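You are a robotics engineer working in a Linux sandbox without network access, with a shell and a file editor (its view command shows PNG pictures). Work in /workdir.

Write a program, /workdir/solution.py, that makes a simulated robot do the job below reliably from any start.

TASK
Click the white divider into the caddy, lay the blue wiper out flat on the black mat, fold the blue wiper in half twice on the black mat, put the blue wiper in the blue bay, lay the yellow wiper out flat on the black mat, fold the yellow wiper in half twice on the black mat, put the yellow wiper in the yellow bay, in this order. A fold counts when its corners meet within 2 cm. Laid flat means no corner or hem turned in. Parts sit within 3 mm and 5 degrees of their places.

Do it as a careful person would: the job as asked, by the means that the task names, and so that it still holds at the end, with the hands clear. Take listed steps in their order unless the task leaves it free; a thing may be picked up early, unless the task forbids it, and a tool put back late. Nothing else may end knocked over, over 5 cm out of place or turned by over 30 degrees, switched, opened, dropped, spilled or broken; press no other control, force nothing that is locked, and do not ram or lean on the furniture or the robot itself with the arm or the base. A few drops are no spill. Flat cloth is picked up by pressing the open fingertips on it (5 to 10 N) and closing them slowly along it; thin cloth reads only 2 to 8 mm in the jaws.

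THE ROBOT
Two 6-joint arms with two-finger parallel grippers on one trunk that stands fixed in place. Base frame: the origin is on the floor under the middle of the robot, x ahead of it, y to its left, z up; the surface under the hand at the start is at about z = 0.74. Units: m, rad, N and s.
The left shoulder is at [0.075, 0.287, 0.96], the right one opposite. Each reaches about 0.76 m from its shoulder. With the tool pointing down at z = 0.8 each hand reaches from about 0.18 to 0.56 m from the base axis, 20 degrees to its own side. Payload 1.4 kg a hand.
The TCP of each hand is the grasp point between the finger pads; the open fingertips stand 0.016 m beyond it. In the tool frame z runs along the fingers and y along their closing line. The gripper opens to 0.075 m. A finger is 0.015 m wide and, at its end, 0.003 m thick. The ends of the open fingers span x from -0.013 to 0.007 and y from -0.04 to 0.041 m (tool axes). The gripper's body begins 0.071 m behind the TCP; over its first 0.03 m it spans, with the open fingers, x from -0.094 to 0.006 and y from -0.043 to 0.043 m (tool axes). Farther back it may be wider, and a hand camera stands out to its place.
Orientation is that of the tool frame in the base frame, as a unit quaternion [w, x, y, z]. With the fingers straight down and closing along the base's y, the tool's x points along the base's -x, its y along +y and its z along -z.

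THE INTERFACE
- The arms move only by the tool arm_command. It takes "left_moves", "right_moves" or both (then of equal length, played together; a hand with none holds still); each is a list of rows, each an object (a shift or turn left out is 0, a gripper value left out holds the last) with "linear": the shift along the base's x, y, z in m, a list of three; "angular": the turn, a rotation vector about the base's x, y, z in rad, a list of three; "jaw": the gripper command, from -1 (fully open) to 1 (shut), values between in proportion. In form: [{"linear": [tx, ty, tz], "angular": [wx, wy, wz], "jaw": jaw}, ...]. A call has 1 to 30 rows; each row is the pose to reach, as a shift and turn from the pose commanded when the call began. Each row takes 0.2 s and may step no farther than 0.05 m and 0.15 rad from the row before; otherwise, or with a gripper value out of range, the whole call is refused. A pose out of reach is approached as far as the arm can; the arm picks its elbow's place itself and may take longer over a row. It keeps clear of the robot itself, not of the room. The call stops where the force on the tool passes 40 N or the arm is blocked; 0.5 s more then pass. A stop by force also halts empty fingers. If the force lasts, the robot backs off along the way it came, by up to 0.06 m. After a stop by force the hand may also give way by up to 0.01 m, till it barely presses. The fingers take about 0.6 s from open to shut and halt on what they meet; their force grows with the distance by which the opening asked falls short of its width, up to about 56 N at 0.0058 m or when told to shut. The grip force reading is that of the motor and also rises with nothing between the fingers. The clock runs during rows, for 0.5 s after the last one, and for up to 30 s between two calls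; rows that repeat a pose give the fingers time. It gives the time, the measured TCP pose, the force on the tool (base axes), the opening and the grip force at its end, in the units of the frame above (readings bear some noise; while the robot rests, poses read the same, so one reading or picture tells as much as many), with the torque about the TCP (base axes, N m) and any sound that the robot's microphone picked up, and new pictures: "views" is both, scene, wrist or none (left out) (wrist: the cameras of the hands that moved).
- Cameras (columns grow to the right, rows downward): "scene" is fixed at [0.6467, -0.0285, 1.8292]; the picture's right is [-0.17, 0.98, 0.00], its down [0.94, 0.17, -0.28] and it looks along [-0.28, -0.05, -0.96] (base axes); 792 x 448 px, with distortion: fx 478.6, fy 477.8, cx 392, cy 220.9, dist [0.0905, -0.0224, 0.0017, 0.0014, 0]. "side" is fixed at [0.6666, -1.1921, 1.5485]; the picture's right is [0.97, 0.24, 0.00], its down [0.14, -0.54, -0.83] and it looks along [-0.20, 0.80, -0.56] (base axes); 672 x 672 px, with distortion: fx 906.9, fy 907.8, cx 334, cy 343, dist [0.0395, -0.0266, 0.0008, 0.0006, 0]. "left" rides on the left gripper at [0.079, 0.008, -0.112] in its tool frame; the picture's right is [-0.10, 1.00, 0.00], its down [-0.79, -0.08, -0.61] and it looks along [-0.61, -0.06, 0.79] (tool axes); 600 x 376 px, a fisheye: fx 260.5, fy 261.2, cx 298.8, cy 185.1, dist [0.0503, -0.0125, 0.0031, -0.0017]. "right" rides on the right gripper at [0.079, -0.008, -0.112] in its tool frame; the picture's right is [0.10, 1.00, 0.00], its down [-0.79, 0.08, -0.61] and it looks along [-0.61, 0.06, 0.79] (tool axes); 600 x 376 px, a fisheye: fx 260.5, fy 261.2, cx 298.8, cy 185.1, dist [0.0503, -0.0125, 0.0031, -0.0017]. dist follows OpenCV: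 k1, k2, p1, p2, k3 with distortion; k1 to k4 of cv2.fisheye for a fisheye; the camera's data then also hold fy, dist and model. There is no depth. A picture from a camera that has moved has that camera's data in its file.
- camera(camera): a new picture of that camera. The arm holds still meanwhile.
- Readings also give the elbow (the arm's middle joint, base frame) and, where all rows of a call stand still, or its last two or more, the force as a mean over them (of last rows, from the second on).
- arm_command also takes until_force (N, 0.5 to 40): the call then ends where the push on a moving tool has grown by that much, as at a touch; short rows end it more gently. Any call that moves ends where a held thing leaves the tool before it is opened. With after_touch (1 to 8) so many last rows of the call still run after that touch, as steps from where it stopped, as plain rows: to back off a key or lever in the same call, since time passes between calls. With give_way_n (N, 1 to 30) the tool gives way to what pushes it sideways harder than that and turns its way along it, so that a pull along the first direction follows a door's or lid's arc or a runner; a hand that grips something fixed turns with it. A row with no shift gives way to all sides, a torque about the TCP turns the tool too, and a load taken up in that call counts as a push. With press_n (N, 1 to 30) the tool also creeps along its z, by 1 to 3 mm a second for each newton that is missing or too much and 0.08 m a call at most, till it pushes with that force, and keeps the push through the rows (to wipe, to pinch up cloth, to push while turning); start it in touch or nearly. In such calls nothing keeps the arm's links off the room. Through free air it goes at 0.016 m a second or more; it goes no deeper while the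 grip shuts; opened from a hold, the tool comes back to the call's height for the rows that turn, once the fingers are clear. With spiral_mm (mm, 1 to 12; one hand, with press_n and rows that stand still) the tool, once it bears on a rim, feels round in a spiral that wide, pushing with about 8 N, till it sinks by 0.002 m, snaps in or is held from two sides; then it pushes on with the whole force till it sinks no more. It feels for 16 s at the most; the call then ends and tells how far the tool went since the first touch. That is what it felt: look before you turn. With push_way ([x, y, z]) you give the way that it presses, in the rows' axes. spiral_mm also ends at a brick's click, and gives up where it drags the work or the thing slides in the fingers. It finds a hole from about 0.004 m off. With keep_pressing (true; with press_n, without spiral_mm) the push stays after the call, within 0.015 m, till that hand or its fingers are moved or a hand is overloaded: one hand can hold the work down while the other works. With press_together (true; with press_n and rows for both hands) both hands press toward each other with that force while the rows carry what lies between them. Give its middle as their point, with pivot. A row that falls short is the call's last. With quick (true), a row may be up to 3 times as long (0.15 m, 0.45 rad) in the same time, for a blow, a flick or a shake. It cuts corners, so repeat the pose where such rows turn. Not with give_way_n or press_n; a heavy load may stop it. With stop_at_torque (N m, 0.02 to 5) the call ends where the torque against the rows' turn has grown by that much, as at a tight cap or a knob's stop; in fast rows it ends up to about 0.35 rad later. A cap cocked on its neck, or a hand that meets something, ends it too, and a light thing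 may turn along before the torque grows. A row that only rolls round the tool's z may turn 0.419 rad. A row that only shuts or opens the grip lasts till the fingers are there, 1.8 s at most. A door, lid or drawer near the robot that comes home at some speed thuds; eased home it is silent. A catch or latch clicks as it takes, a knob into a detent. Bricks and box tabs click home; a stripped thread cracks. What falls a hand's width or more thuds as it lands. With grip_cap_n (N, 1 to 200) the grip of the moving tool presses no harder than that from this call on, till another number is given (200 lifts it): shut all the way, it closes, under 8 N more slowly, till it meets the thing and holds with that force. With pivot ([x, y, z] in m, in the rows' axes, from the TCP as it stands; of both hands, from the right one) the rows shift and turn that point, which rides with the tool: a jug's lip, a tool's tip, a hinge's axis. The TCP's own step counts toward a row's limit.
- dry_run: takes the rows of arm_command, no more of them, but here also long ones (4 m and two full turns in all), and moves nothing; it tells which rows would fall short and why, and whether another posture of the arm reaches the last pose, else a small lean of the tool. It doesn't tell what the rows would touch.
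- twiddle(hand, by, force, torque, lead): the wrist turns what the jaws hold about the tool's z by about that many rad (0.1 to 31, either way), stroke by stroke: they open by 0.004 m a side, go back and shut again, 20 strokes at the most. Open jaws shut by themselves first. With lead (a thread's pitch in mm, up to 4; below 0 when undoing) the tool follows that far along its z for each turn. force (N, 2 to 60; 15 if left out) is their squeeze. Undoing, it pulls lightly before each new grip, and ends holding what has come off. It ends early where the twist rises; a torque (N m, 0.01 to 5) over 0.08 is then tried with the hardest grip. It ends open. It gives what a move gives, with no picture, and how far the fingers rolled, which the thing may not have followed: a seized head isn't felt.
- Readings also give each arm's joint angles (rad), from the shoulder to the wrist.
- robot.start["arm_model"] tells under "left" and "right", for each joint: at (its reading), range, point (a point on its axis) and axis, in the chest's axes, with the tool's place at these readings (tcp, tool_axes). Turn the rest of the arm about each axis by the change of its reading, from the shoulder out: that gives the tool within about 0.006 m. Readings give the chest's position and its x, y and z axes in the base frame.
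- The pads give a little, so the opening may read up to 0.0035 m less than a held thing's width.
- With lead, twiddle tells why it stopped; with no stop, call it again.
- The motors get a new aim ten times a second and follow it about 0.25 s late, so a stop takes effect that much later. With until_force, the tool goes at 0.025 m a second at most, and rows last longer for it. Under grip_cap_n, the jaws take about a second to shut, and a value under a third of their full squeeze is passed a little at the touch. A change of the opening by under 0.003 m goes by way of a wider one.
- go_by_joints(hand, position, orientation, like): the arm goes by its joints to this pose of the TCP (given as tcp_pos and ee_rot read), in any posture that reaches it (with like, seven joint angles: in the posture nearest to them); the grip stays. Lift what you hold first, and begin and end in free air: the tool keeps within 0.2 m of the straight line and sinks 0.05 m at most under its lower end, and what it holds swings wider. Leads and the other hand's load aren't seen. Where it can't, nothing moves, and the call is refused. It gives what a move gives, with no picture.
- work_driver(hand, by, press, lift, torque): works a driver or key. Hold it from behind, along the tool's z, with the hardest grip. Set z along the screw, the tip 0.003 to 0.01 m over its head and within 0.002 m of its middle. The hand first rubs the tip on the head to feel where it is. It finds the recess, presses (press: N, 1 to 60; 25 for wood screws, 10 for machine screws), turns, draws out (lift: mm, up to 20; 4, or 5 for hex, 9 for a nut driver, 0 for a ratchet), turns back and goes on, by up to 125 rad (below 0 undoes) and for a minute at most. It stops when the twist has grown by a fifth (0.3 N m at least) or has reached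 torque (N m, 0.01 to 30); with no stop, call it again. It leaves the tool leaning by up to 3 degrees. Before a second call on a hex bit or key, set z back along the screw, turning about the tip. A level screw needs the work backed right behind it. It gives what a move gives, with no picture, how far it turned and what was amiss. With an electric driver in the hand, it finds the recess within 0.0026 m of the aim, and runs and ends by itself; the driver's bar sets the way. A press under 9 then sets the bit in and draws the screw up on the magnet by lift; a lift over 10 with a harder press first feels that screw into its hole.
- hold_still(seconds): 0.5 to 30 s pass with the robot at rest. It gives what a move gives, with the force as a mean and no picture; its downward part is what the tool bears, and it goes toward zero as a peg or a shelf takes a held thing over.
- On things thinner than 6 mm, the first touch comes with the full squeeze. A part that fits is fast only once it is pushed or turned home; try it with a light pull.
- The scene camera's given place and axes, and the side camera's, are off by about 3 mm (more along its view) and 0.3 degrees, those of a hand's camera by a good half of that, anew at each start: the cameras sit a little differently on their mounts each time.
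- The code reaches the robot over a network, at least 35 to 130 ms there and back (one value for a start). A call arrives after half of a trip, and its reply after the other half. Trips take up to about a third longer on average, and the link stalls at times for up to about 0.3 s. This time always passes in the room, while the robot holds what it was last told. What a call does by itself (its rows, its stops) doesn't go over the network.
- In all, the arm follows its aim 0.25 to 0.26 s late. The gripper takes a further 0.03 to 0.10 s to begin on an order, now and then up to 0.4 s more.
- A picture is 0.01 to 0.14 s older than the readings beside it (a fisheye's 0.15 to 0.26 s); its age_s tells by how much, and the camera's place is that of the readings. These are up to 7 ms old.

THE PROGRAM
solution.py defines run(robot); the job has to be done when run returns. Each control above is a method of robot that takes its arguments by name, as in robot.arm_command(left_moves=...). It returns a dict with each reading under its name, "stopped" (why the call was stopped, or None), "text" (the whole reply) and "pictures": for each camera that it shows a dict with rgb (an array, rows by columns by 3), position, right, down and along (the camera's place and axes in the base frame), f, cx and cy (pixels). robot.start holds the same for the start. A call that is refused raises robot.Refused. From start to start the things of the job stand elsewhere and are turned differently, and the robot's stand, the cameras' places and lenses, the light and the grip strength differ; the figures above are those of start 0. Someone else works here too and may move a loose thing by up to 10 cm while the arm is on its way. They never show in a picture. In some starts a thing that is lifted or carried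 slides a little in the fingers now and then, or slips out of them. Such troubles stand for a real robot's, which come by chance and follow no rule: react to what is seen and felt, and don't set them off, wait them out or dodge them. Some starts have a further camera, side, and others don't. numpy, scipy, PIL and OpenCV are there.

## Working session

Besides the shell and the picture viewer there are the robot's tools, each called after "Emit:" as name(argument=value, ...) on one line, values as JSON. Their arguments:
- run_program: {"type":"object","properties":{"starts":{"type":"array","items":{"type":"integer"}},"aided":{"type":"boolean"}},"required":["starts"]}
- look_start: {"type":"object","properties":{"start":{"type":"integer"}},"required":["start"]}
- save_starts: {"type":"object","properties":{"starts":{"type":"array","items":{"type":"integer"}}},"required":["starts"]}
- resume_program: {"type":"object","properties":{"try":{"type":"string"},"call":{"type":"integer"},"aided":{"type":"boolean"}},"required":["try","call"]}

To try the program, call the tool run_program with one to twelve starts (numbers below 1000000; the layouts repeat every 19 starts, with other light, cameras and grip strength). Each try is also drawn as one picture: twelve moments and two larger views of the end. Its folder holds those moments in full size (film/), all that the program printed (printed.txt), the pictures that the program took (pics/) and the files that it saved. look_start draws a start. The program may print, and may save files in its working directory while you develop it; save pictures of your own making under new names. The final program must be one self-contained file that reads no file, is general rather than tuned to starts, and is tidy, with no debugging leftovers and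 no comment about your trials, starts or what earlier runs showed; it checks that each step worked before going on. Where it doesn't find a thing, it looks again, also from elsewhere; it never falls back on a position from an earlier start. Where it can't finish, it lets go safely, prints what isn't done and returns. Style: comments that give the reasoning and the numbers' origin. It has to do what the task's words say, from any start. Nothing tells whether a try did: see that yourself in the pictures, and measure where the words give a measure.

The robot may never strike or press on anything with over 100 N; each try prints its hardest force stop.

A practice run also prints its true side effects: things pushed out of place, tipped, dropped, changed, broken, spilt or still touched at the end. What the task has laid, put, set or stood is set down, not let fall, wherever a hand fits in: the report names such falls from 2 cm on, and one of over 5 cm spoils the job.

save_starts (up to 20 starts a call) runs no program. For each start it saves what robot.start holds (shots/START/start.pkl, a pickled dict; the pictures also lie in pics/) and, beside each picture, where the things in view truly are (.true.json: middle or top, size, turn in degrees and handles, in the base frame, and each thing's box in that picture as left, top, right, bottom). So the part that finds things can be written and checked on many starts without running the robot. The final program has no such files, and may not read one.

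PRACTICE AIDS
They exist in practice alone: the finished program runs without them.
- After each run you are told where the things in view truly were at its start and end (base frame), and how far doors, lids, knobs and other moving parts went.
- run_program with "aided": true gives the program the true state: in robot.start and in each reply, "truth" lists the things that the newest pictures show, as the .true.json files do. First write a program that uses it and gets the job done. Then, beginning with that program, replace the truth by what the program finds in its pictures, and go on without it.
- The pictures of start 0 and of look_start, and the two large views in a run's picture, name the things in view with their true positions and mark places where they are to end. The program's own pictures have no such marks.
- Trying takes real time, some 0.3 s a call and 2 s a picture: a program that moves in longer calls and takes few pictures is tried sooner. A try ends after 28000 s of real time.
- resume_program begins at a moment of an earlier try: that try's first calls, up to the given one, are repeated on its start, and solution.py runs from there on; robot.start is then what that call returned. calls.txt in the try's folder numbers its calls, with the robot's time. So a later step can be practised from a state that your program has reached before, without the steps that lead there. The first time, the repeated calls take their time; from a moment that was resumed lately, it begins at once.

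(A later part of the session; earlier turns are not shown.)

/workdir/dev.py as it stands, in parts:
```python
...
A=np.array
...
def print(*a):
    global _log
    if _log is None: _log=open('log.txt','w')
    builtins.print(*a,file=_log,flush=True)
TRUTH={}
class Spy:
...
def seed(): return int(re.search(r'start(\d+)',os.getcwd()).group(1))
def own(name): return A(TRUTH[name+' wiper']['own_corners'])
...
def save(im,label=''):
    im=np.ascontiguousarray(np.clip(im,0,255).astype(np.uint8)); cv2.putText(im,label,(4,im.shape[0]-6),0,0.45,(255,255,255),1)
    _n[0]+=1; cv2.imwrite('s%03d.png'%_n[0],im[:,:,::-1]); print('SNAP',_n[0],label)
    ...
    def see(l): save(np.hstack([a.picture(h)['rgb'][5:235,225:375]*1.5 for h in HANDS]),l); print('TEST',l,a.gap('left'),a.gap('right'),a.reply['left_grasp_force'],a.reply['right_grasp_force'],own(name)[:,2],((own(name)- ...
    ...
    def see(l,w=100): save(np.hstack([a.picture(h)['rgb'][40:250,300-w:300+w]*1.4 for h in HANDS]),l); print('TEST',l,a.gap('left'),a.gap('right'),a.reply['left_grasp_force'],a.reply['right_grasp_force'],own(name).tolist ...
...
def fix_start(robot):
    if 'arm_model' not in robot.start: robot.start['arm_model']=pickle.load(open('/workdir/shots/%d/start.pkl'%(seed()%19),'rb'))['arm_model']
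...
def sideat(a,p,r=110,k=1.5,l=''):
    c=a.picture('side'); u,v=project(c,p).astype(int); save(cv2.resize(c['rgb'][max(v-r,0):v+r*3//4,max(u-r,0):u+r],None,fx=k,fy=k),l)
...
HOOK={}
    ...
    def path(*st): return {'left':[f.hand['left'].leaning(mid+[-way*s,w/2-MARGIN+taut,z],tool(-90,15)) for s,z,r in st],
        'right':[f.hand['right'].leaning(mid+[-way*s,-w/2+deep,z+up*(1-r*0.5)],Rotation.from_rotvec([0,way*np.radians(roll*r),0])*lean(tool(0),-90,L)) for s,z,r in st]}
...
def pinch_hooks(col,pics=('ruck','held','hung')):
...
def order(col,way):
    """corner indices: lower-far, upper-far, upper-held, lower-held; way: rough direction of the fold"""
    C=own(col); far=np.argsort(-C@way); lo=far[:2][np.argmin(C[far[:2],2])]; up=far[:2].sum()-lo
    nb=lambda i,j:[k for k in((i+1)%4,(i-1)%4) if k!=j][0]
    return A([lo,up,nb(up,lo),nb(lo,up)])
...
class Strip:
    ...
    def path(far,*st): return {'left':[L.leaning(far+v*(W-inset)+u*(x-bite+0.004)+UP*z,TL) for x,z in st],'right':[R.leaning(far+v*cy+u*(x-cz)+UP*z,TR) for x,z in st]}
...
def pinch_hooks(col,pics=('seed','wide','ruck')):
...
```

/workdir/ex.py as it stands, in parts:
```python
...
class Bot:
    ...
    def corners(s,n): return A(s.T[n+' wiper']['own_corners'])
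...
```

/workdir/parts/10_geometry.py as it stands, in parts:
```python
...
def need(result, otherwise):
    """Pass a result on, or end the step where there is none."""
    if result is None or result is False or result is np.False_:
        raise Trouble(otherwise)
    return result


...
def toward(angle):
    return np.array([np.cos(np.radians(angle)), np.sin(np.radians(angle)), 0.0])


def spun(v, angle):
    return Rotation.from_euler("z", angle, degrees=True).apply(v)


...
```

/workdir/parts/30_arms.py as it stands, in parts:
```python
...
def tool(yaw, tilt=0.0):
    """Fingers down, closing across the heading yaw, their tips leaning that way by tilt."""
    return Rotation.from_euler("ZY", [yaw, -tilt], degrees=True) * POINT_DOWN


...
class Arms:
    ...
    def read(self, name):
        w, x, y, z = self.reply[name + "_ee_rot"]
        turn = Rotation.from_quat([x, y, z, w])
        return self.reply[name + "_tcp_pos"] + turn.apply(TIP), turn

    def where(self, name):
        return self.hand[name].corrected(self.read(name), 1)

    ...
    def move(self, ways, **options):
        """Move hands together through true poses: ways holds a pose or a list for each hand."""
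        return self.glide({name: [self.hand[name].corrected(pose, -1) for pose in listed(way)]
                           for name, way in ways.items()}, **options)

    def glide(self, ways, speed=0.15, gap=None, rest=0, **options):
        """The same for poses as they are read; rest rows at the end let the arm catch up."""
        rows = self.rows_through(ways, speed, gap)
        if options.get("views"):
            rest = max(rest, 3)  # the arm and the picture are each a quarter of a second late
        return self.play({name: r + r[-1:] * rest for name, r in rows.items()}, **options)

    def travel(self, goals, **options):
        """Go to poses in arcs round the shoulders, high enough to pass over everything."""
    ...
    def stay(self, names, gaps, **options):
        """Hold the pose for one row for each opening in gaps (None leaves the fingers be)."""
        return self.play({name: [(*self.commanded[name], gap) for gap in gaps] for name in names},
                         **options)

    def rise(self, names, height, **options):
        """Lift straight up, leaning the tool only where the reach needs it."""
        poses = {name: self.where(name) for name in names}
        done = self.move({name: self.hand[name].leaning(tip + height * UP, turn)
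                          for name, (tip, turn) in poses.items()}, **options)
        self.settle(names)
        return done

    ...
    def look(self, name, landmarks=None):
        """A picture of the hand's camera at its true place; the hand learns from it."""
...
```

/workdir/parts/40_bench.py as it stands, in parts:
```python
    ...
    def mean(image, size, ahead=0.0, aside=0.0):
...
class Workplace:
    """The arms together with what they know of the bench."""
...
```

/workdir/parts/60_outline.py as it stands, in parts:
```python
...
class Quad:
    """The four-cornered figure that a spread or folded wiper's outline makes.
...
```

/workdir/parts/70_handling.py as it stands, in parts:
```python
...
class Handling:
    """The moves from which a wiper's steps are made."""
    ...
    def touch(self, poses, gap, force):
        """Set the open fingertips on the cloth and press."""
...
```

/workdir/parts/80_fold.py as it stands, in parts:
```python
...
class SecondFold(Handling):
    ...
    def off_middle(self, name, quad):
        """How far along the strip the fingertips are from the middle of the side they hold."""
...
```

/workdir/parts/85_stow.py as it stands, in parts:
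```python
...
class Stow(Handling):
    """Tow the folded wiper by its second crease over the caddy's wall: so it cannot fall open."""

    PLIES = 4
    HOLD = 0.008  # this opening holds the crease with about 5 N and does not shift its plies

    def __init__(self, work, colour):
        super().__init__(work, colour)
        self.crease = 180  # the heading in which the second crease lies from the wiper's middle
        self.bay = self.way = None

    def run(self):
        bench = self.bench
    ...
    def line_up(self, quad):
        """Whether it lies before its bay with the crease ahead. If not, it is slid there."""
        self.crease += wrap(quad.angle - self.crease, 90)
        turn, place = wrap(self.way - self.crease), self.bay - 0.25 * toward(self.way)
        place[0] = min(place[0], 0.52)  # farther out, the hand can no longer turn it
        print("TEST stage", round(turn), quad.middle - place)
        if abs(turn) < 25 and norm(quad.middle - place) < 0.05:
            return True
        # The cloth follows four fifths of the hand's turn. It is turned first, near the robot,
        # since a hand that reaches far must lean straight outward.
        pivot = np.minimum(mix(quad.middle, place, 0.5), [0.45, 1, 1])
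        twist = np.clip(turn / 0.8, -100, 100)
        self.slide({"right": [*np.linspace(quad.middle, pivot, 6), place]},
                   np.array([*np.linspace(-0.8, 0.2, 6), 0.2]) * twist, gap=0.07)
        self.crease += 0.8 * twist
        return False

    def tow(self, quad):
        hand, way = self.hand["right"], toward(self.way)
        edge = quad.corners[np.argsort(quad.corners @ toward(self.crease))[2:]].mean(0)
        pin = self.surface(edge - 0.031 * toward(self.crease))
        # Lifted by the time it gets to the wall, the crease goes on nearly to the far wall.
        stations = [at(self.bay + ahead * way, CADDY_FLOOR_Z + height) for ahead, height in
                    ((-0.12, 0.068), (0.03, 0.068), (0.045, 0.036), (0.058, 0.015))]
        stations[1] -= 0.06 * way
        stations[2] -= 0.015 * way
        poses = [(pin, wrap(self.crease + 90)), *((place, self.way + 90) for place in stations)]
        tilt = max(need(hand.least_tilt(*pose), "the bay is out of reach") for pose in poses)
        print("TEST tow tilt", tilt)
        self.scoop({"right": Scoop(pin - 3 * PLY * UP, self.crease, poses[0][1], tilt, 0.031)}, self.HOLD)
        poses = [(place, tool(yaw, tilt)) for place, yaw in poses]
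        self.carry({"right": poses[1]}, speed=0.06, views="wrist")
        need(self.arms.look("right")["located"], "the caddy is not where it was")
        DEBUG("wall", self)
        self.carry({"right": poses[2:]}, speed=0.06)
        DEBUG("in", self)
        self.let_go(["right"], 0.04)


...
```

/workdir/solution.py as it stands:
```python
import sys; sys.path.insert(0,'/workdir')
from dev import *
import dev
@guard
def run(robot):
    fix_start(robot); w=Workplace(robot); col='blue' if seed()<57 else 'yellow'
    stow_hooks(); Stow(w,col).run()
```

View /workdir/tmp/a.png

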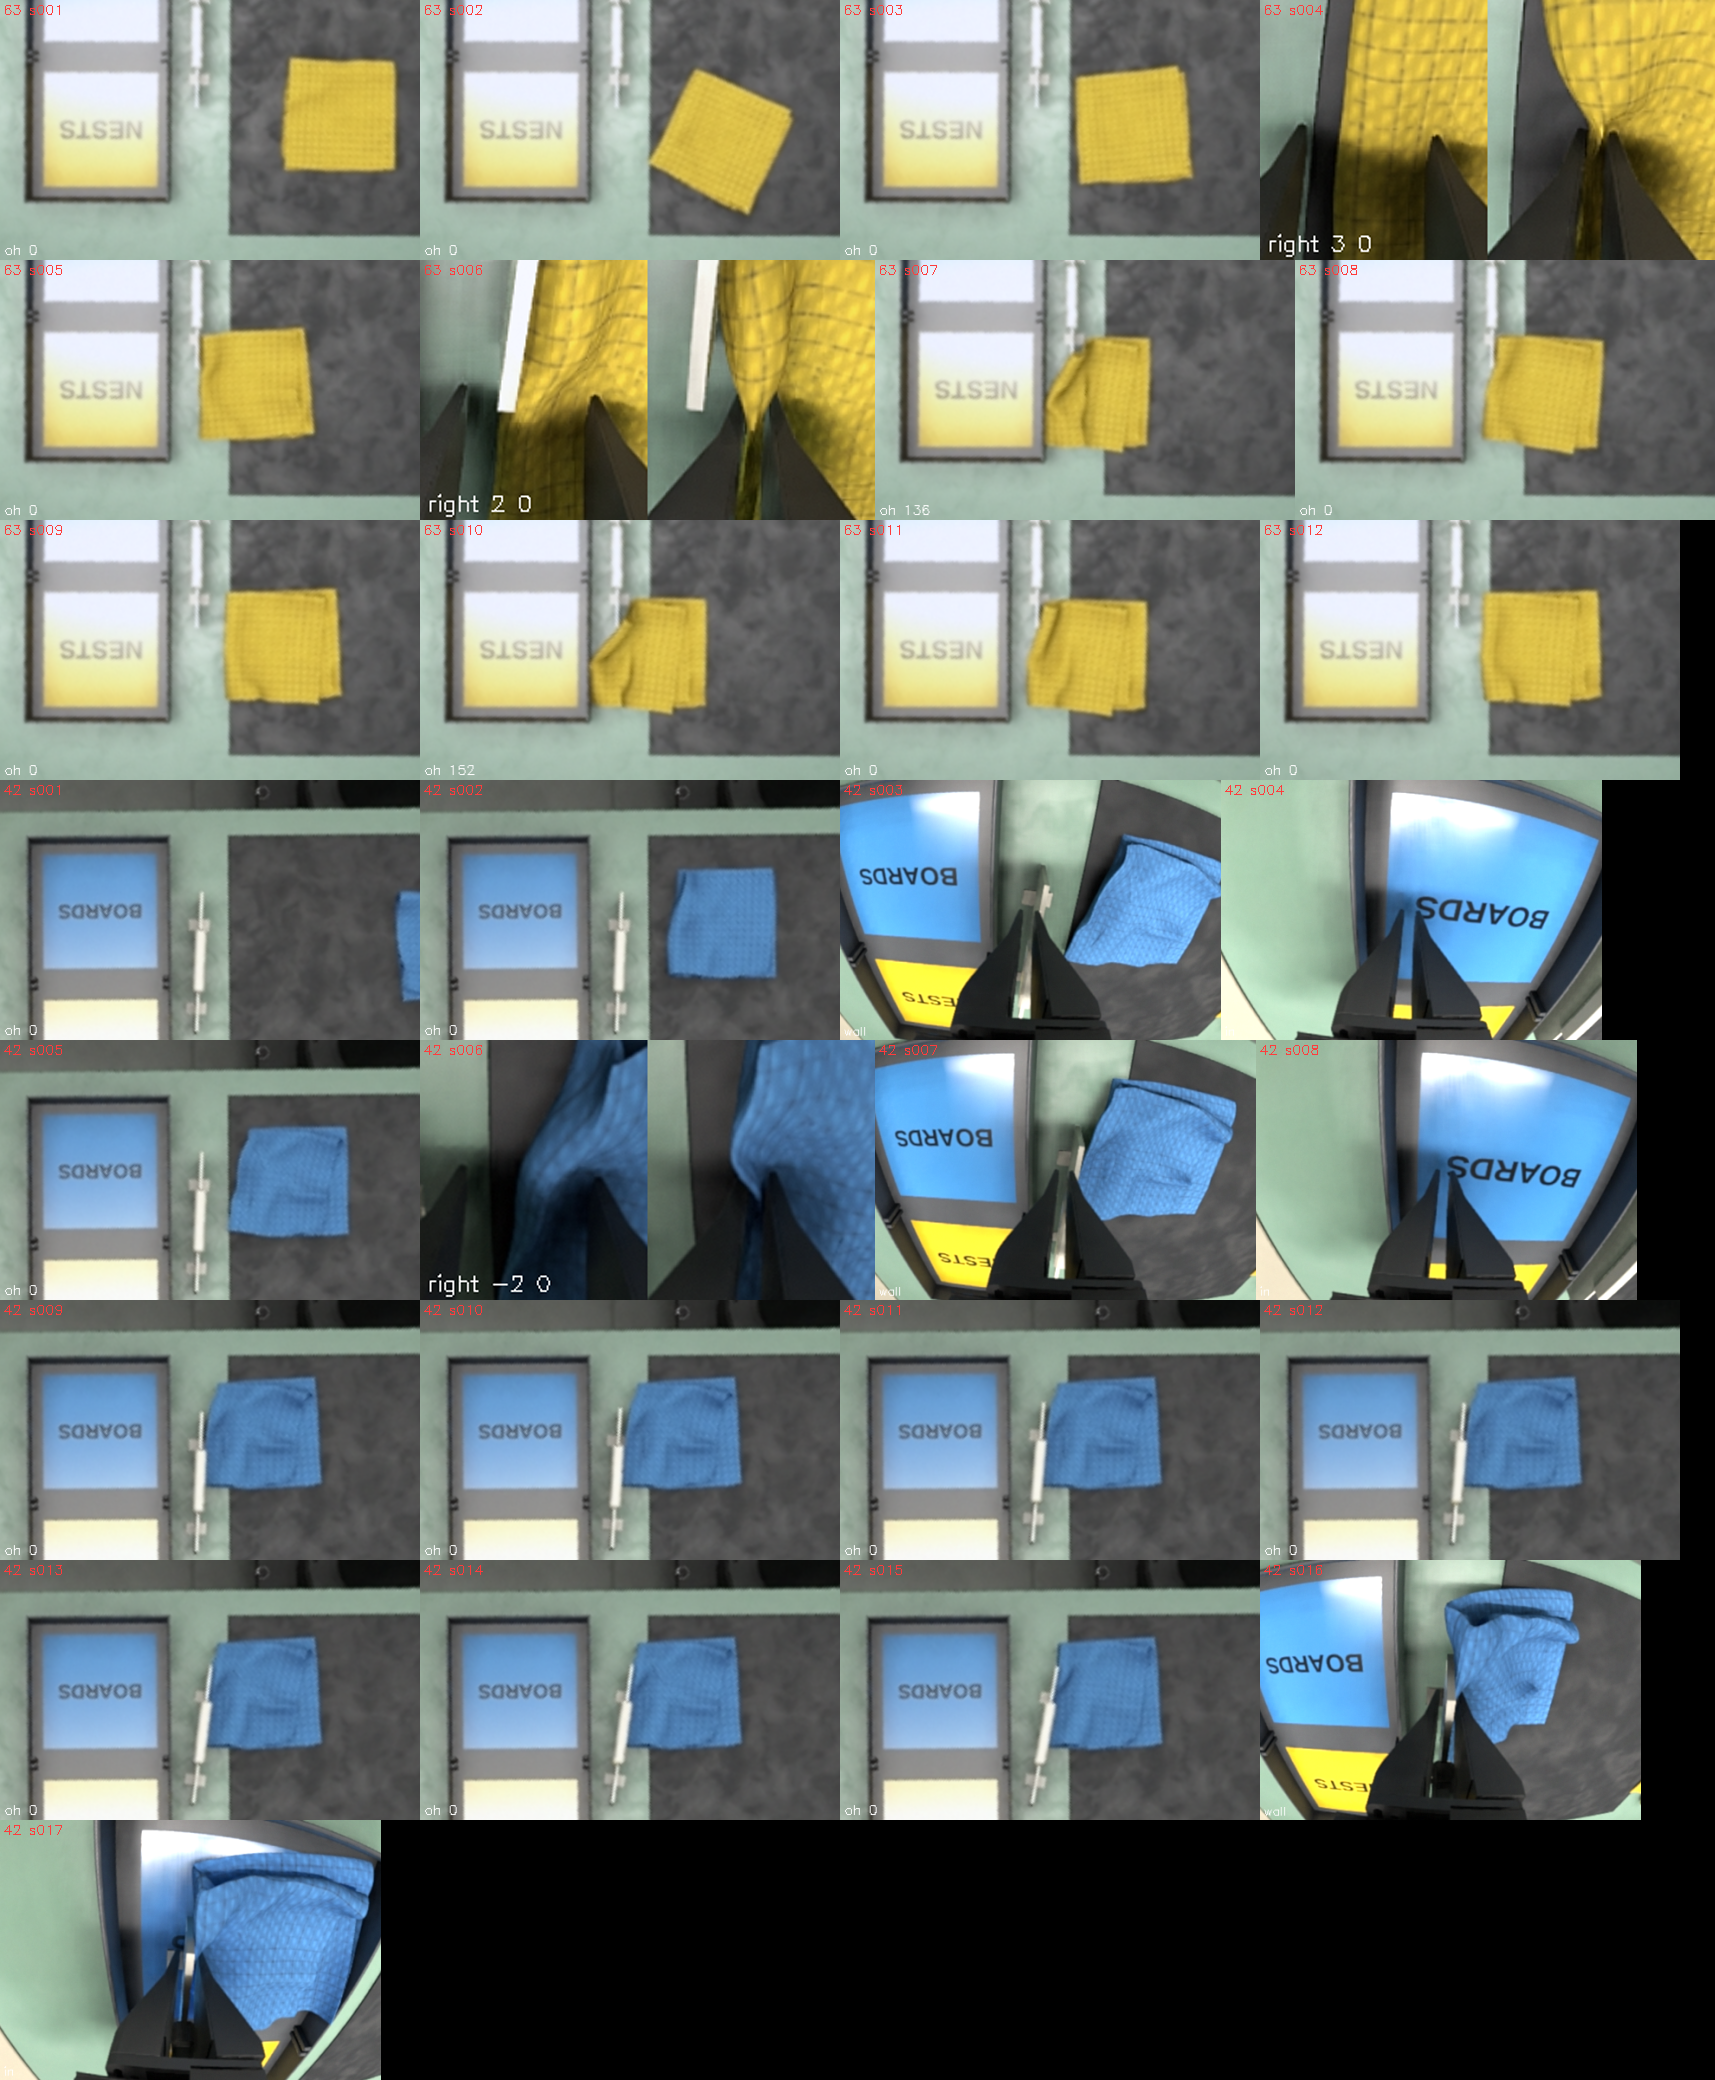

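```bash
cd /workdir; grep -E "^#" runs/152_start42/log.txt | sed -n 6,13p | cut -c1-130;  grep -E "^#" runs/151_start63/log.txt | sed -n 11,16p | cut -c1-130; sed -n 265,274p dev.py | cut -c1-260; grep -n -B1 -A28 "def take" tmp/80_fold_mflat.py | cut -c1-190; grep -ln "mflat\|'in'" runs/1[0-4]*/solution.py | head; for r in runs/1[0-3]*; do echo -n "${r#runs/} "; grep -hoE "(end|free) ?[0-9./ ]*spread [0-9]+" $r/log.txt | tail -1 | awk '{printf $NF}'; echo -n " $(grep -ohE '[a-z]+_hooks|d_[a-z]+' $r/solution.py | head -1); "; done
```

```text
#8 overview/park/travel/glide t238(+5.6) | r [0.1109, -0.5775, 0.948] F[-0.74, 1.57, -0.71] gap 69.8 g0
#9 w/scoop/touch/travel/glide t245(+7.4) | r [0.3738, -0.2952, 0.8324] F[-0.67, 0.26, 0.97] gap 42.6 g0
#10 tow/scoop/touch/glide t247(+2.1) | r [0.3671, -0.3036, 0.7616] F[-1.1, 0.5, 1.7] gap 42.6 g0
#11 tow/scoop/touch/stay t249(+1.4) | r [0.367, -0.3032, 0.7593] F[-0.37, -0.07, 6.89] gap 42.6 g0
#13 tow/scoop t251(+1.9) | r [0.3664, -0.294, 0.7603] F[0.7, -3.4, 11.4] gap 8.6 g8
#14 tow/carry/glide t252(+1.1) | r [0.3648, -0.3001, 0.7638] F[-3.3, -0.5, 1.4] gap 7.4 g0
#15 tow/carry/glide t255(+2.8) | r [0.3501, -0.3961, 0.8263] F[-0.18, 0.41, -0.78] gap 7.4 g0
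#17 tow/carry/glide t259(+4.6) | r [0.348, -0.5808, 0.7777] F[2.7, -2.9, -0.5] gap 7.4 g0
#13 line_up/slide/rise/glide t279(+1.1) | r [0.4901, -0.062, 0.8293] F[-1.9, -0.7, -1.5] gap 70.5 g0
#14 overview/park/travel/glide t284(+5.6) | r [0.1098, -0.5698, 0.948] F[-0.21, -1.89, 0.13] gap 70.5 g0
#15 w/scoop/touch/travel/glide t294(+9.4) | r [0.4885, -0.119, 0.8325] F[3.32, 1.5, 0.09] gap 43.2 g0
#16 tow/scoop/touch/glide t296(+2.0) | r [0.4913, -0.1198, 0.7652] F[-3.4, -1.3, 1.5] gap 43.2 g0
#17 tow/scoop/touch/stay t297(+1.4) | r [0.4906, -0.1189, 0.7603] F[0.5, -0.21, 5.92] gap 43.2 g0
#19 tow/scoop t299(+1.9) | r [0.4906, -0.107, 0.7612] F[0.8, -2.5, 9.4] gap 7.5 g0
HSKEW=lambda: 0 if seed()%4<2 else 90
SKEW=lambda first: 0 if seed()%4<2 else (45 if first else -45)

_pp={}
def _pressed(s,G): _pp.update({h:s.arms.picture(h) for h in G})
def _scooped(s,G):
    for h in G:
        if s.arms.gap(h)<0.0008 or s.arms.squeeze(h)<1.5: save(np.hstack([c['rgb'][70:230,230:370] for c in(_pp[h],s.arms.picture(h))]),'%s %d %d'%(h,G[h].yaw,G[h].tilt))
HOOK.update(pressed=_pressed,scooped=_scooped)

64-
65:    def take(self, quad):
66-        arms = self.arms
67-        sides = {"left": quad.corners[2:].mean(0), "right": quad.corners[:2].mean(0)}
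68-
69-        def spot(name, inward, height):
70-            return at(sides[name], MAT_Z) + spun([P["bias"], -SIDE[name] * inward, height], quad.angle)
71-
72-        self.touch({name: (spot(name, MARGIN + 0.002, 1.5 * PLY),
73-                           tool(quad.angle - 90 * SIDE[name], 28)) for name in HANDS},
74-                   self.WIDE, 5)
75-        arms.stay(HANDS, [*np.linspace(self.WIDE, self.NARROW, 4)[1:], self.NARROW], press_n=5)
76-        arms.rise(HANDS, 0.045, speed=0.06)
77-
78-        def go(stations, **options):
79-            need(arms.move({name: [(spot(name, *station), self.sideways(name, quad.angle, 0))
80-                                   for station in stations] for name in HANDS}, **options),
81-                 "a hand could not get to the ruck")
82-
83-        go([(-0.005, 0.08)], gap=OPEN, views="wrist")
84-        arms.settle(HANDS)
85-        for name in HANDS:
86-            DEBUG("tunnel", self, arms.look(name), name)
87-        # Wide open, the lower fingertip is 14 mm behind and 38 mm below the pads' middle.
88-        go([(0.002, 0.045)], speed=0.06)
89-        arms.stay(HANDS, [None] * 4, press_n=2)
90-        floor = dict(arms.commanded)
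91-        print("TEST floor", [(arms.where(name)[0][2] - MAT_Z).round(4) for name in HANDS])
92-        # Pushed along the mat, a leaning fingertip digs in: it has to pass just over it.
93-        need(any(arms.glide({name: [(tip + spot(name, inward, clear) - spot(name, 0, 0), turn)
runs/100_start63/solution.py
runs/101_start2/solution.py
runs/102_start42/solution.py
runs/103_start63/solution.py
runs/104_start2/solution.py
runs/105_start42/solution.py
runs/106_start63/solution.py
100_start63 24 page_hooks; 101_start2 20 page_hooks; 102_start42 174 page_hooks; 103_start63 118 page_hooks; 104_start2 26 page_hooks; 105_start42 141 page_hooks; 106_start63 34 page_hooks; 107_start2 40 over_hooks; 108_start42 154 over_hooks; 109_start63 23 over_hooks; 110_start2 37 pinch_hooks; 111_start42 24 pinch_hooks; 112_start63 43 pinch_hooks; 113_start2  ; 114_start42  ; 115_start63  ; 116_start2 49 d_single; 117_start42 24 d_single; 118_start63 249 d_single; 119_start2 37 d_single; 120_start42 40 d_single; 121_start63 60 d_single; 122_start2 37 d_single; 123_start42 78 d_single; 124_start63 23 d_single; 125_start2  d_regrip; 126_start42  d_regrip; 127_start63  d_regrip; 128_start2 43 over_hooks; 129_start42 35 over_hooks; 130_start63 159 over_hooks; 131_start63  ; 132_start2  ; 133_start2 18 pinch_hooks; 134_start42 19 pinch_hooks; 135_start63 50 pinch_hooks; 136_start42 25 pinch_hooks; 137_start63 24 pinch_hooks; 138_start42 29 pinch_hooks; 139_start63 61 pinch_hooks; 
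```

```bash
cd /workdir; python3 - <<'E'
def sub(f,a,b):
    s=open(f).read(); assert s.count(a)==1,(f,a,s.count(a)); open(f,'w').write(s.replace(a,b))
f='parts/85_stow.py'
sub(f,'''        need(self.arms.look("right")["located"], "the caddy is not where it was")
''','''        self.arms.look("right")
''')
sub(f,'HOLD = 0.008','HOLD = 0.0')
sub(f,'self.bay - 0.25 * toward(self.way)','self.bay - 0.3 * toward(self.way)')
sub(f,'norm(quad.middle - place) < 0.05','norm(quad.middle - place) < 0.035')
E
cat > tmp/ed.py <<'E'
def sub(f,a,b):
    f='/workdir/parts/'+[x for x in __import__('os').listdir('/workdir/parts') if x.startswith(str(f))][0] if isinstance(f,int) else f
    s=open(f).read(); assert s.count(a)==1,(f,a,s.count(a)); open(f,'w').write(s.replace(a,b))
E
cat >> dev.py <<'E'

def d_aim(f,quad,names,gap,F,bias=0.0,inset=None,tilt=None):
    arms,way=f.arms,toward(quad.angle); sides={"left": quad.corners[2:].mean(0), "right": quad.corners[:2].mean(0)}
    f.touch({h:(at(sides[h],MAT_Z)+spun([bias,-SIDE[h]*(inset or f.INSET[h]),1.5*PLY],quad.angle),tool(quad.angle-90*SIDE[h],tilt or f.TILT[h])) for h in names},gap,F)
    for _ in range(3):
        miss={h:bias-f.off_middle(h,quad) for h in names}
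        if max(map(abs,miss.values()))<0.002: break
        arms.glide({h:[(arms.commanded[h][0]+miss[h]*way+z*UP,arms.commanded[h][1]) for z in(0.02,0.004)] for h in names},speed=0.05)
        arms.stay(names,[None]*4,press_n=F,views='wrist')
    return sides
E
cat > solution.py <<'E'
import sys; sys.path.insert(0,'/workdir')
from dev import *
import dev
@guard
def run(robot):
    fix_start(robot); w=Workplace(robot); col='blue' if seed()<57 else 'yellow'
    stack=pinch_hooks(col,('hung',)); Handling.see=dev._see; del HOOK['off']
    f=SecondFold(w,col); a=w.arms; q=f.line_up(); O=order(col,A([1,0,0])); C0=own(col)[O]
    def st(l):
        c=a.look('right'); save(c['rgb'][40:260,170:430]*1.4,l); print('TEST',l,'%.1f %.1f'%(a.gap('left')*1e3,a.gap('right')*1e3),((own(col)[O]-C0)[:,:2]*1e3).round().astype(int).tolist())
    sides=d_aim(f,q,['left'],0.074,6)
    R=tool(q.angle+90,29); spot=at(sides['right'],MAT_Z)+spun([0,0.026,1.5*PLY],q.angle)
    a.travel({'right':(spot+[0,-0.03,0.05],R)},gap=0.06)
    a.stay(['left'],[*np.linspace(0.074,0,9)[1:],0,0],press_n=6); st('pinched')
    a.rise(['left'],0.03,speed=0.06); st('up30')
    a.rise(['left'],0.03,speed=0.06); st('up60')
    p,_=a.where('left'); a.move({'left':(p,tool(q.angle-90,48))}); st('tilt')
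    a.move({'left':(p+0.04*UP,tool(q.angle-90,55))}); st('up100'); sideat(a,q.middle,90)
    a.move({'left':(p+0.1*UP,tool(q.angle-90,55))}); st('up160'); sideat(a,q.middle+0.04*UP,90); stack('up160')
E
```

```text
(no output)
```

Emit:
resume_program(try="091_start63", call=59, aided=true)

```text
start 63: the program ran to its end; ended at 209 s after 21 calls; force stops 0; side effects: wiper yellow is still touched; picture: runs/153_start63/film.png
truly, at the start (base frame, m): white divider middle [0.374, -0.18, 0.771], turned 0.0 degrees; blue wiper middle [0.258, 0.406, 0.758], its own corners [[0.194, 0.498, 0.741], [0.236, 0.398, 0.741], [0.264, 0.302, 0.741], [0.332, 0.482, 0.743]], 32% lying open; black mat top [0.42, 0.06, 0.743], turned -90.0 degrees; blue bay top [0.306, -0.31, 0.744], turned -90.0 degrees; yellow wiper middle [0.522, 0.423, 0.757], its own corners [[0.493, 0.494, 0.741], [0.582, 0.436, 0.741], [0.597, 0.344, 0.741], [0.404, 0.427, 0.741]], 34% lying open; yellow bay top [0.494, -0.31, 0.744], turned -90.0 degrees; wiper caddy middle [0.4, -0.31, 0.758], turned -90.0 degrees
truly, at the end (base frame, m): white divider middle [0.374, -0.18, 0.771], turned 0.0 degrees; blue wiper middle [0.258, 0.406, 0.758], its own corners [[0.194, 0.498, 0.741], [0.236, 0.398, 0.741], [0.264, 0.302, 0.741], [0.333, 0.481, 0.743]], 32% lying open; black mat top [0.42, 0.06, 0.743], turned -90.0 degrees; blue bay top [0.306, -0.31, 0.744], turned -90.0 degrees; yellow wiper middle [0.441, 0.03, 0.838], its own corners [[0.496, -0.021, 0.769], [0.379, 0.011, 0.77], [0.386, 0.011, 0.759], [0.491, -0.016, 0.769]], 13% lying open; yellow bay top [0.494, -0.31, 0.744], turned -90.0 degrees; wiper caddy middle [0.4, -0.31, 0.758], turned -90.0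 degrees
```

Emit:
resume_program(try="090_start42", call=52, aided=true)

```text
start 42: the program ran to its end; ended at 200 s after 21 calls; force stops 0; side effects: wiper blue is still touched; picture: runs/154_start42/film.png
truly, at the start (base frame, m): white divider middle [0.428, -0.382, 0.771], turned -3.0 degrees; blue wiper middle [0.319, 0.212, 0.76], its own corners [[0.259, 0.302, 0.741], [0.279, 0.21, 0.741], [0.308, 0.121, 0.741], [0.396, 0.278, 0.743]], 29% lying open; black mat top [0.47, -0.14, 0.743], turned -90.0 degrees; blue bay top [0.356, -0.51, 0.744], turned -90.0 degrees; yellow wiper middle [0.588, 0.162, 0.758], its own corners [[0.612, 0.222, 0.743], [0.636, 0.136, 0.741], [0.6, 0.046, 0.745], [0.488, 0.24, 0.741]], 32% lying open; yellow bay top [0.544, -0.51, 0.744], turned -90.0 degrees; wiper caddy middle [0.45, -0.51, 0.758], turned -90.0 degrees
truly, at the end (base frame, m): white divider middle [0.428, -0.382, 0.771], turned -3.0 degrees; blue wiper middle [0.451, -0.016, 0.839], its own corners [[0.488, -0.004, 0.744], [0.455, -0.035, 0.767], [0.457, -0.033, 0.766], [0.487, -0.016, 0.758]], 13% lying open; black mat top [0.47, -0.14, 0.743], turned -90.0 degrees; blue bay top [0.356, -0.51, 0.744], turned -90.0 degrees; yellow wiper middle [0.588, 0.162, 0.758], its own corners [[0.612, 0.222, 0.743], [0.636, 0.136, 0.741], [0.6, 0.046, 0.745], [0.488, 0.24, 0.741]], 32% lying open; yellow bay top [0.544, -0.51, 0.744], turned -90.0 degrees; wiper caddy middle [0.45, -0.51, 0.758], turned -90.0 degrees
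```

```bash
/workdir/lg 153 154 200
```

```text
21:55:21
== 153_start63 80 208.9 s
strip [286. 142. 283. 140.] [18. 15. 17. 15.] 2 -2 [ 0.0056 -0.0117  0.0025]
upper-lower far [ 2. -4.  3.] near [5. 0. 2.]
pinched 3.5 60.4 [[-1, 20], [-1, 22], [6, 25], [5, 26]]
up30 3.5 60.4 [[-9, 27], [-9, 29], [8, 25], [7, 25]]
up60 3.5 60.4 [[-19, 32], [-18, 34], [18, 31], [17, 32]]
tilt 3.5 60.4 [[-20, 32], [-19, 34], [17, 33], [17, 34]]
up100 3.5 60.4 [[-62, 26], [-61, 25], [33, 44], [34, 45]]
up160 3.2 60.4 [[-92, 45], [-90, 44], [83, 73], [96, 72]]
up160 spread 119 [[5, -5, 0], [-109, 28, 1], [-101, 28, -10]] top 0.92
== 154_start42 73 199.8 s
strip [297. 143. 286. 142.] [19. 13. 15. 15.] 7 -1 [ 0.0046 -0.0086  0.0025]
upper-lower far [-11.   1.   2.] near [-5. -1. -1.]
pinched 4.0 59.7 [[-1, 17], [-2, 17], [5, 27], [4, 23]]
up30 4.0 59.7 [[-7, 26], [-9, 26], [6, 26], [5, 22]]
up60 4.0 59.7 [[-16, 35], [-17, 35], [17, 34], [16, 29]]
tilt 4.0 59.7 [[-20, 36], [-21, 37], [24, 35], [22, 31]]
up100 4.0 59.7 [[-50, 52], [-50, 55], [78, 42], [76, 38]]
up160 4.0 59.7 [[-114, 115], [-107, 104], [147, 77], [141, 74]]
up160 spread 47 [[1, -11, 14], [-27, -28, 22], [-28, -30, 23]] top 0.918
```

View /workdir/tmp/a.png

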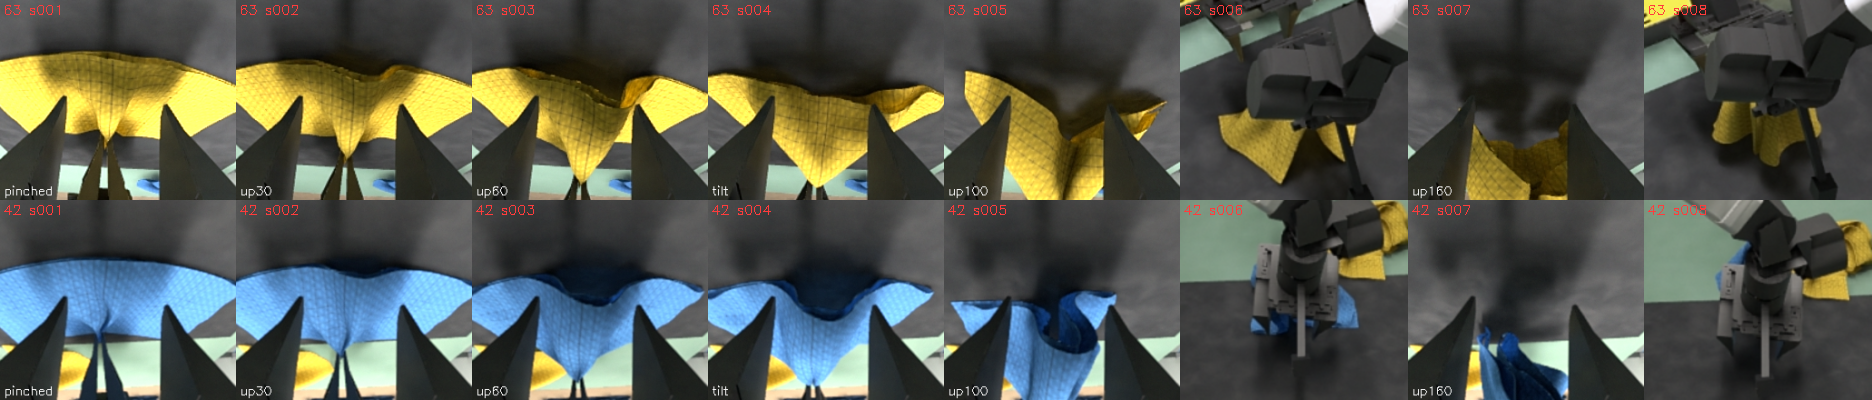

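```bash
cd /workdir; cat > solution.py <<'E'
import sys; sys.path.insert(0,'/workdir')
from dev import *
import dev
@guard
def run(robot):
    fix_start(robot); w=Workplace(robot); col='blue' if seed()<57 else 'yellow'
    stack=pinch_hooks(col,('hung',)); Handling.see=dev._see; del HOOK['off']
    f=SecondFold(w,col); a=w.arms; q=f.line_up(); O=order(col,A([1,0,0])); C0=own(col)[O]; e=w.bench.mat-TRUTH['black mat']['top']
    def st(l):
        c=a.look('right'); save(c['rgb'][40:260,190:410]*1.4,l); print('TEST',l,'%.1f %.1f'%(a.gap('left')*1e3,a.gap('right')*1e3),((own(col)[O]-C0)[:,:2]*1e3).round().astype(int).tolist(),'free',(norm(own(col)[O]+e-c['hand'][0],axis=1)*1e3-a.gap('right')*500).round())
    sides=d_aim(f,q,['left'],0.074,6)
    a.stay(['left'],[*np.linspace(0.074,0,9)[1:],0,0],press_n=6)
    a.rise(['left'],0.05,speed=0.06)
    R=tool(q.angle+90,33); spot=at(sides['right'],MAT_Z)+spun([0,0.035,1.5*PLY],q.angle)
    a.travel({'right':(spot+[0,-0.01,0.05],R)},gap=0.075,views='wrist'); st('over')
    C=own(col)[O]+e; u=toward(q.angle); spot=spot+u*((C.mean(0)-spot)@u)
    a.move({'right':[(spot+0.015*UP,R),(spot+0.002*UP,R)]},speed=0.05); a.stay(['right'],[None]*4,press_n=6,views='wrist'); st('press')
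    a.stay(['right'],[*np.linspace(0.074,0.03,6)[1:]],press_n=6,views='wrist'); st('half')
    a.rise(['left'],-0.03,speed=0.06)
    a.stay(['right'],[0.02,0.01,0,0,0],press_n=6,views='wrist'); st('shut')
    a.rise(['left'],-0.01,speed=0.06)
    f.lay(q); q=Quad(dev.see(f)); stack('end'); print('TEST quad',(q.sides*1e3).round())
E
```

```text
(no output)
```

Emit:
resume_program(try="091_start63", call=59, aided=true)

```text
start 63: the program ran to its end; ended at 236 s after 23 calls; force stops 0; side effects: none; picture: runs/155_start63/film.png
truly, at the start (base frame, m): white divider middle [0.374, -0.18, 0.771], turned 0.0 degrees; blue wiper middle [0.258, 0.406, 0.758], its own corners [[0.194, 0.498, 0.741], [0.236, 0.398, 0.741], [0.264, 0.302, 0.741], [0.332, 0.482, 0.743]], 32% lying open; black mat top [0.42, 0.06, 0.743], turned -90.0 degrees; blue bay top [0.306, -0.31, 0.744], turned -90.0 degrees; yellow wiper middle [0.522, 0.423, 0.757], its own corners [[0.493, 0.494, 0.741], [0.582, 0.436, 0.741], [0.597, 0.344, 0.741], [0.404, 0.427, 0.741]], 34% lying open; yellow bay top [0.494, -0.31, 0.744], turned -90.0 degrees; wiper caddy middle [0.4, -0.31, 0.758], turned -90.0 degrees
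truly, at the end (base frame, m): white divider middle [0.373, -0.181, 0.771], turned 0.0 degrees; blue wiper middle [0.258, 0.406, 0.758], its own corners [[0.194, 0.498, 0.741], [0.236, 0.398, 0.741], [0.264, 0.302, 0.741], [0.333, 0.481, 0.743]], 32% lying open; black mat top [0.42, 0.06, 0.743], turned -90.0 degrees; blue bay top [0.306, -0.31, 0.744], turned -90.0 degrees; yellow wiper middle [0.462, 0.0, 0.748], its own corners [[0.508, -0.081, 0.754], [0.516, -0.07, 0.747], [0.54, -0.062, 0.752], [0.51, -0.078, 0.751]], 27% lying open; yellow bay top [0.494, -0.31, 0.744], turned -90.0 degrees; wiper caddy middle [0.4, -0.31, 0.758], turned -90.0 degrees
```

Emit:
resume_program(try="090_start42", call=52, aided=true)

```text
start 42: the program ran to its end; ended at 233 s after 25 calls; force stops 0; side effects: none; picture: runs/156_start42/film.png
truly, at the start (base frame, m): white divider middle [0.428, -0.382, 0.771], turned -3.0 degrees; blue wiper middle [0.319, 0.212, 0.76], its own corners [[0.259, 0.302, 0.741], [0.279, 0.21, 0.741], [0.308, 0.121, 0.741], [0.396, 0.278, 0.743]], 29% lying open; black mat top [0.47, -0.14, 0.743], turned -90.0 degrees; blue bay top [0.356, -0.51, 0.744], turned -90.0 degrees; yellow wiper middle [0.588, 0.162, 0.758], its own corners [[0.612, 0.222, 0.743], [0.636, 0.136, 0.741], [0.6, 0.046, 0.745], [0.488, 0.24, 0.741]], 32% lying open; yellow bay top [0.544, -0.51, 0.744], turned -90.0 degrees; wiper caddy middle [0.45, -0.51, 0.758], turned -90.0 degrees
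truly, at the end (base frame, m): white divider middle [0.428, -0.382, 0.771], turned -3.0 degrees; blue wiper middle [0.472, -0.075, 0.749], its own corners [[0.548, -0.14, 0.745], [0.543, -0.136, 0.744], [0.526, -0.144, 0.746], [0.518, -0.146, 0.744]], 27% lying open; black mat top [0.47, -0.14, 0.743], turned -90.0 degrees; blue bay top [0.356, -0.51, 0.744], turned -90.0 degrees; yellow wiper middle [0.588, 0.162, 0.758], its own corners [[0.612, 0.222, 0.743], [0.636, 0.136, 0.741], [0.6, 0.046, 0.745], [0.488, 0.24, 0.741]], 32% lying open; yellow bay top [0.544, -0.51, 0.744], turned -90.0 degrees; wiper caddy middle [0.45, -0.51, 0.758], turned -90.0 degrees; folded blue t-shirt middle [0.452, 0.751, 0.769], turned -89.0 degrees; folded blue t-shirt middle [0.46, 0.742, 0.749], turned -91.0 degrees
```

Emit:
resume_program(try="089_start2", call=85, aided=true)

```text
start 2: the program ran to its end; ended at 320 s after 23 calls; force stops 0; side effects: none; picture: runs/157_start2/film.png
truly, at the start (base frame, m): white divider middle [0.424, -0.333, 0.771], turned 2.0 degrees; blue wiper middle [0.321, 0.248, 0.762], its own corners [[0.276, 0.338, 0.741], [0.282, 0.236, 0.741], [0.331, 0.142, 0.741], [0.39, 0.315, 0.743]], 30% lying open; black mat top [0.47, -0.09, 0.743], turned -90.0 degrees; blue bay top [0.356, -0.46, 0.744], turned -90.0 degrees; yellow wiper middle [0.576, 0.195, 0.758], its own corners [[0.566, 0.26, 0.741], [0.625, 0.181, 0.741], [0.621, 0.081, 0.744], [0.458, 0.233, 0.741]], 33% lying open; yellow bay top [0.544, -0.46, 0.744], turned -90.0 degrees; wiper caddy middle [0.45, -0.46, 0.758], turned -90.0 degrees
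truly, at the end (base frame, m): white divider middle [0.424, -0.333, 0.771], turned 2.0 degrees; blue wiper middle [0.467, -0.043, 0.748], its own corners [[0.542, -0.113, 0.745], [0.528, -0.112, 0.744], [0.52, -0.114, 0.744], [0.525, -0.115, 0.748]], 26% lying open; black mat top [0.47, -0.09, 0.743], turned -90.0 degrees; blue bay top [0.356, -0.46, 0.744], turned -90.0 degrees; yellow wiper middle [0.576, 0.195, 0.758], its own corners [[0.566, 0.26, 0.741], [0.625, 0.181, 0.741], [0.621, 0.081, 0.744], [0.458, 0.233, 0.741]], 33% lying open; yellow bay top [0.544, -0.46, 0.744], turned -90.0 degrees; wiper caddy middle [0.45, -0.46, 0.758], turned -90.0 degrees; folded blue t-shirt middle [0.452, 0.801, 0.769], turned -89.0 degrees
```

```bash
/workdir/lg 155 157 220
```

```text
22:02:28
== 155_start63 82 235.7 s
strip [286. 142. 283. 140.] [18. 15. 17. 15.] 2 -2 [ 0.0056 -0.0117  0.0025]
upper-lower far [ 2. -4.  3.] near [5. 0. 2.]
over 3.7 74.6 [[-16, 30], [-16, 32], [15, 28], [14, 29]] free [ 99. 100.  96. 102.]
press 3.7 74.6 [[-18, 30], [-18, 32], [18, 28], [17, 29]] free [84. 86. 87. 93.]
half 3.7 27.7 [[-40, 22], [-40, 24], [42, 14], [40, 14]] free [86. 88. 89. 96.]
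shut 3.7 4.6 [[-48, 17], [-50, 18], [55, 7], [47, 8]] free [ 88.  88.  95. 107.]
hung 3.7/43 4.5/37 spread 52 [[9, -10, 12], [-17, 4, -12], [-10, 10, -32]] top 0.912
end spread 37 [[-2, -3, 3], [6, 8, -4], [30, 16, 1]] top 0.761
quad [161. 147. 137. 134.]
== 156_start42 77 232.8 s
strip [297. 143. 286. 142.] [19. 13. 15. 15.] 7 -1 [ 0.0046 -0.0086  0.0025]
upper-lower far [-11.   1.   2.] near [-5. -1. -1.]
over 4.0 74.8 [[-13, 32], [-15, 31], [13, 28], [12, 24]] free [112.  99.  94.  90.]
press 4.0 74.7 [[-13, 32], [-15, 31], [17, 28], [15, 24]] free [96. 83. 90. 87.]
half 4.0 29.7 [[-33, 23], [-35, 25], [43, 15], [42, 12]] free [98. 85. 91. 87.]
shut 4.0 8.5 [[-42, 16], [-47, 20], [54, 8], [52, 5]] free [100.  83.  94.  92.]
hung 3.9/40 8.5/18 spread 32 [[-2, -2, 32], [-11, 0, 17], [-18, 9, 6]] top 0.912
end spread 31 [[-30, -6, -1], [-22, -4, 1], [-5, 4, -1]] top 0.773
quad [166. 141. 138. 146.]
== 157_start2 108 320.4 s
strip [289. 144. 277. 143.] [12. 17. 15. 14.] 4 -1 [0.0132 0.0013 0.0025]
upper-lower far [-6. -3.  1.] near [-4. -1.  5.]
over 4.1 74.7 [[-11, 35], [-10, 36], [15, 31], [12, 29]] free [107. 102. 109. 110.]
press 4.3 74.7 [[-11, 36], [-10, 37], [16, 30], [13, 29]] free [95. 90. 93. 92.]
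half 4.4 29.5 [[-29, 25], [-28, 27], [42, 15], [38, 15]] free [99. 94. 94. 94.]
shut 4.4 9.0 [[-34, 19], [-41, 19], [48, 11], [44, 11]] free [107.  95.  98.  98.]
hung 4.4/43 4.5/8 spread 24 [[-1, 0, 18], [-23, -1, 8], [-10, 0, 6]] top 0.914
end spread 22 [[-17, -2, 3], [-22, -1, -1], [-14, 1, -1]] top 0.769
quad [164. 145. 134. 137.]
```

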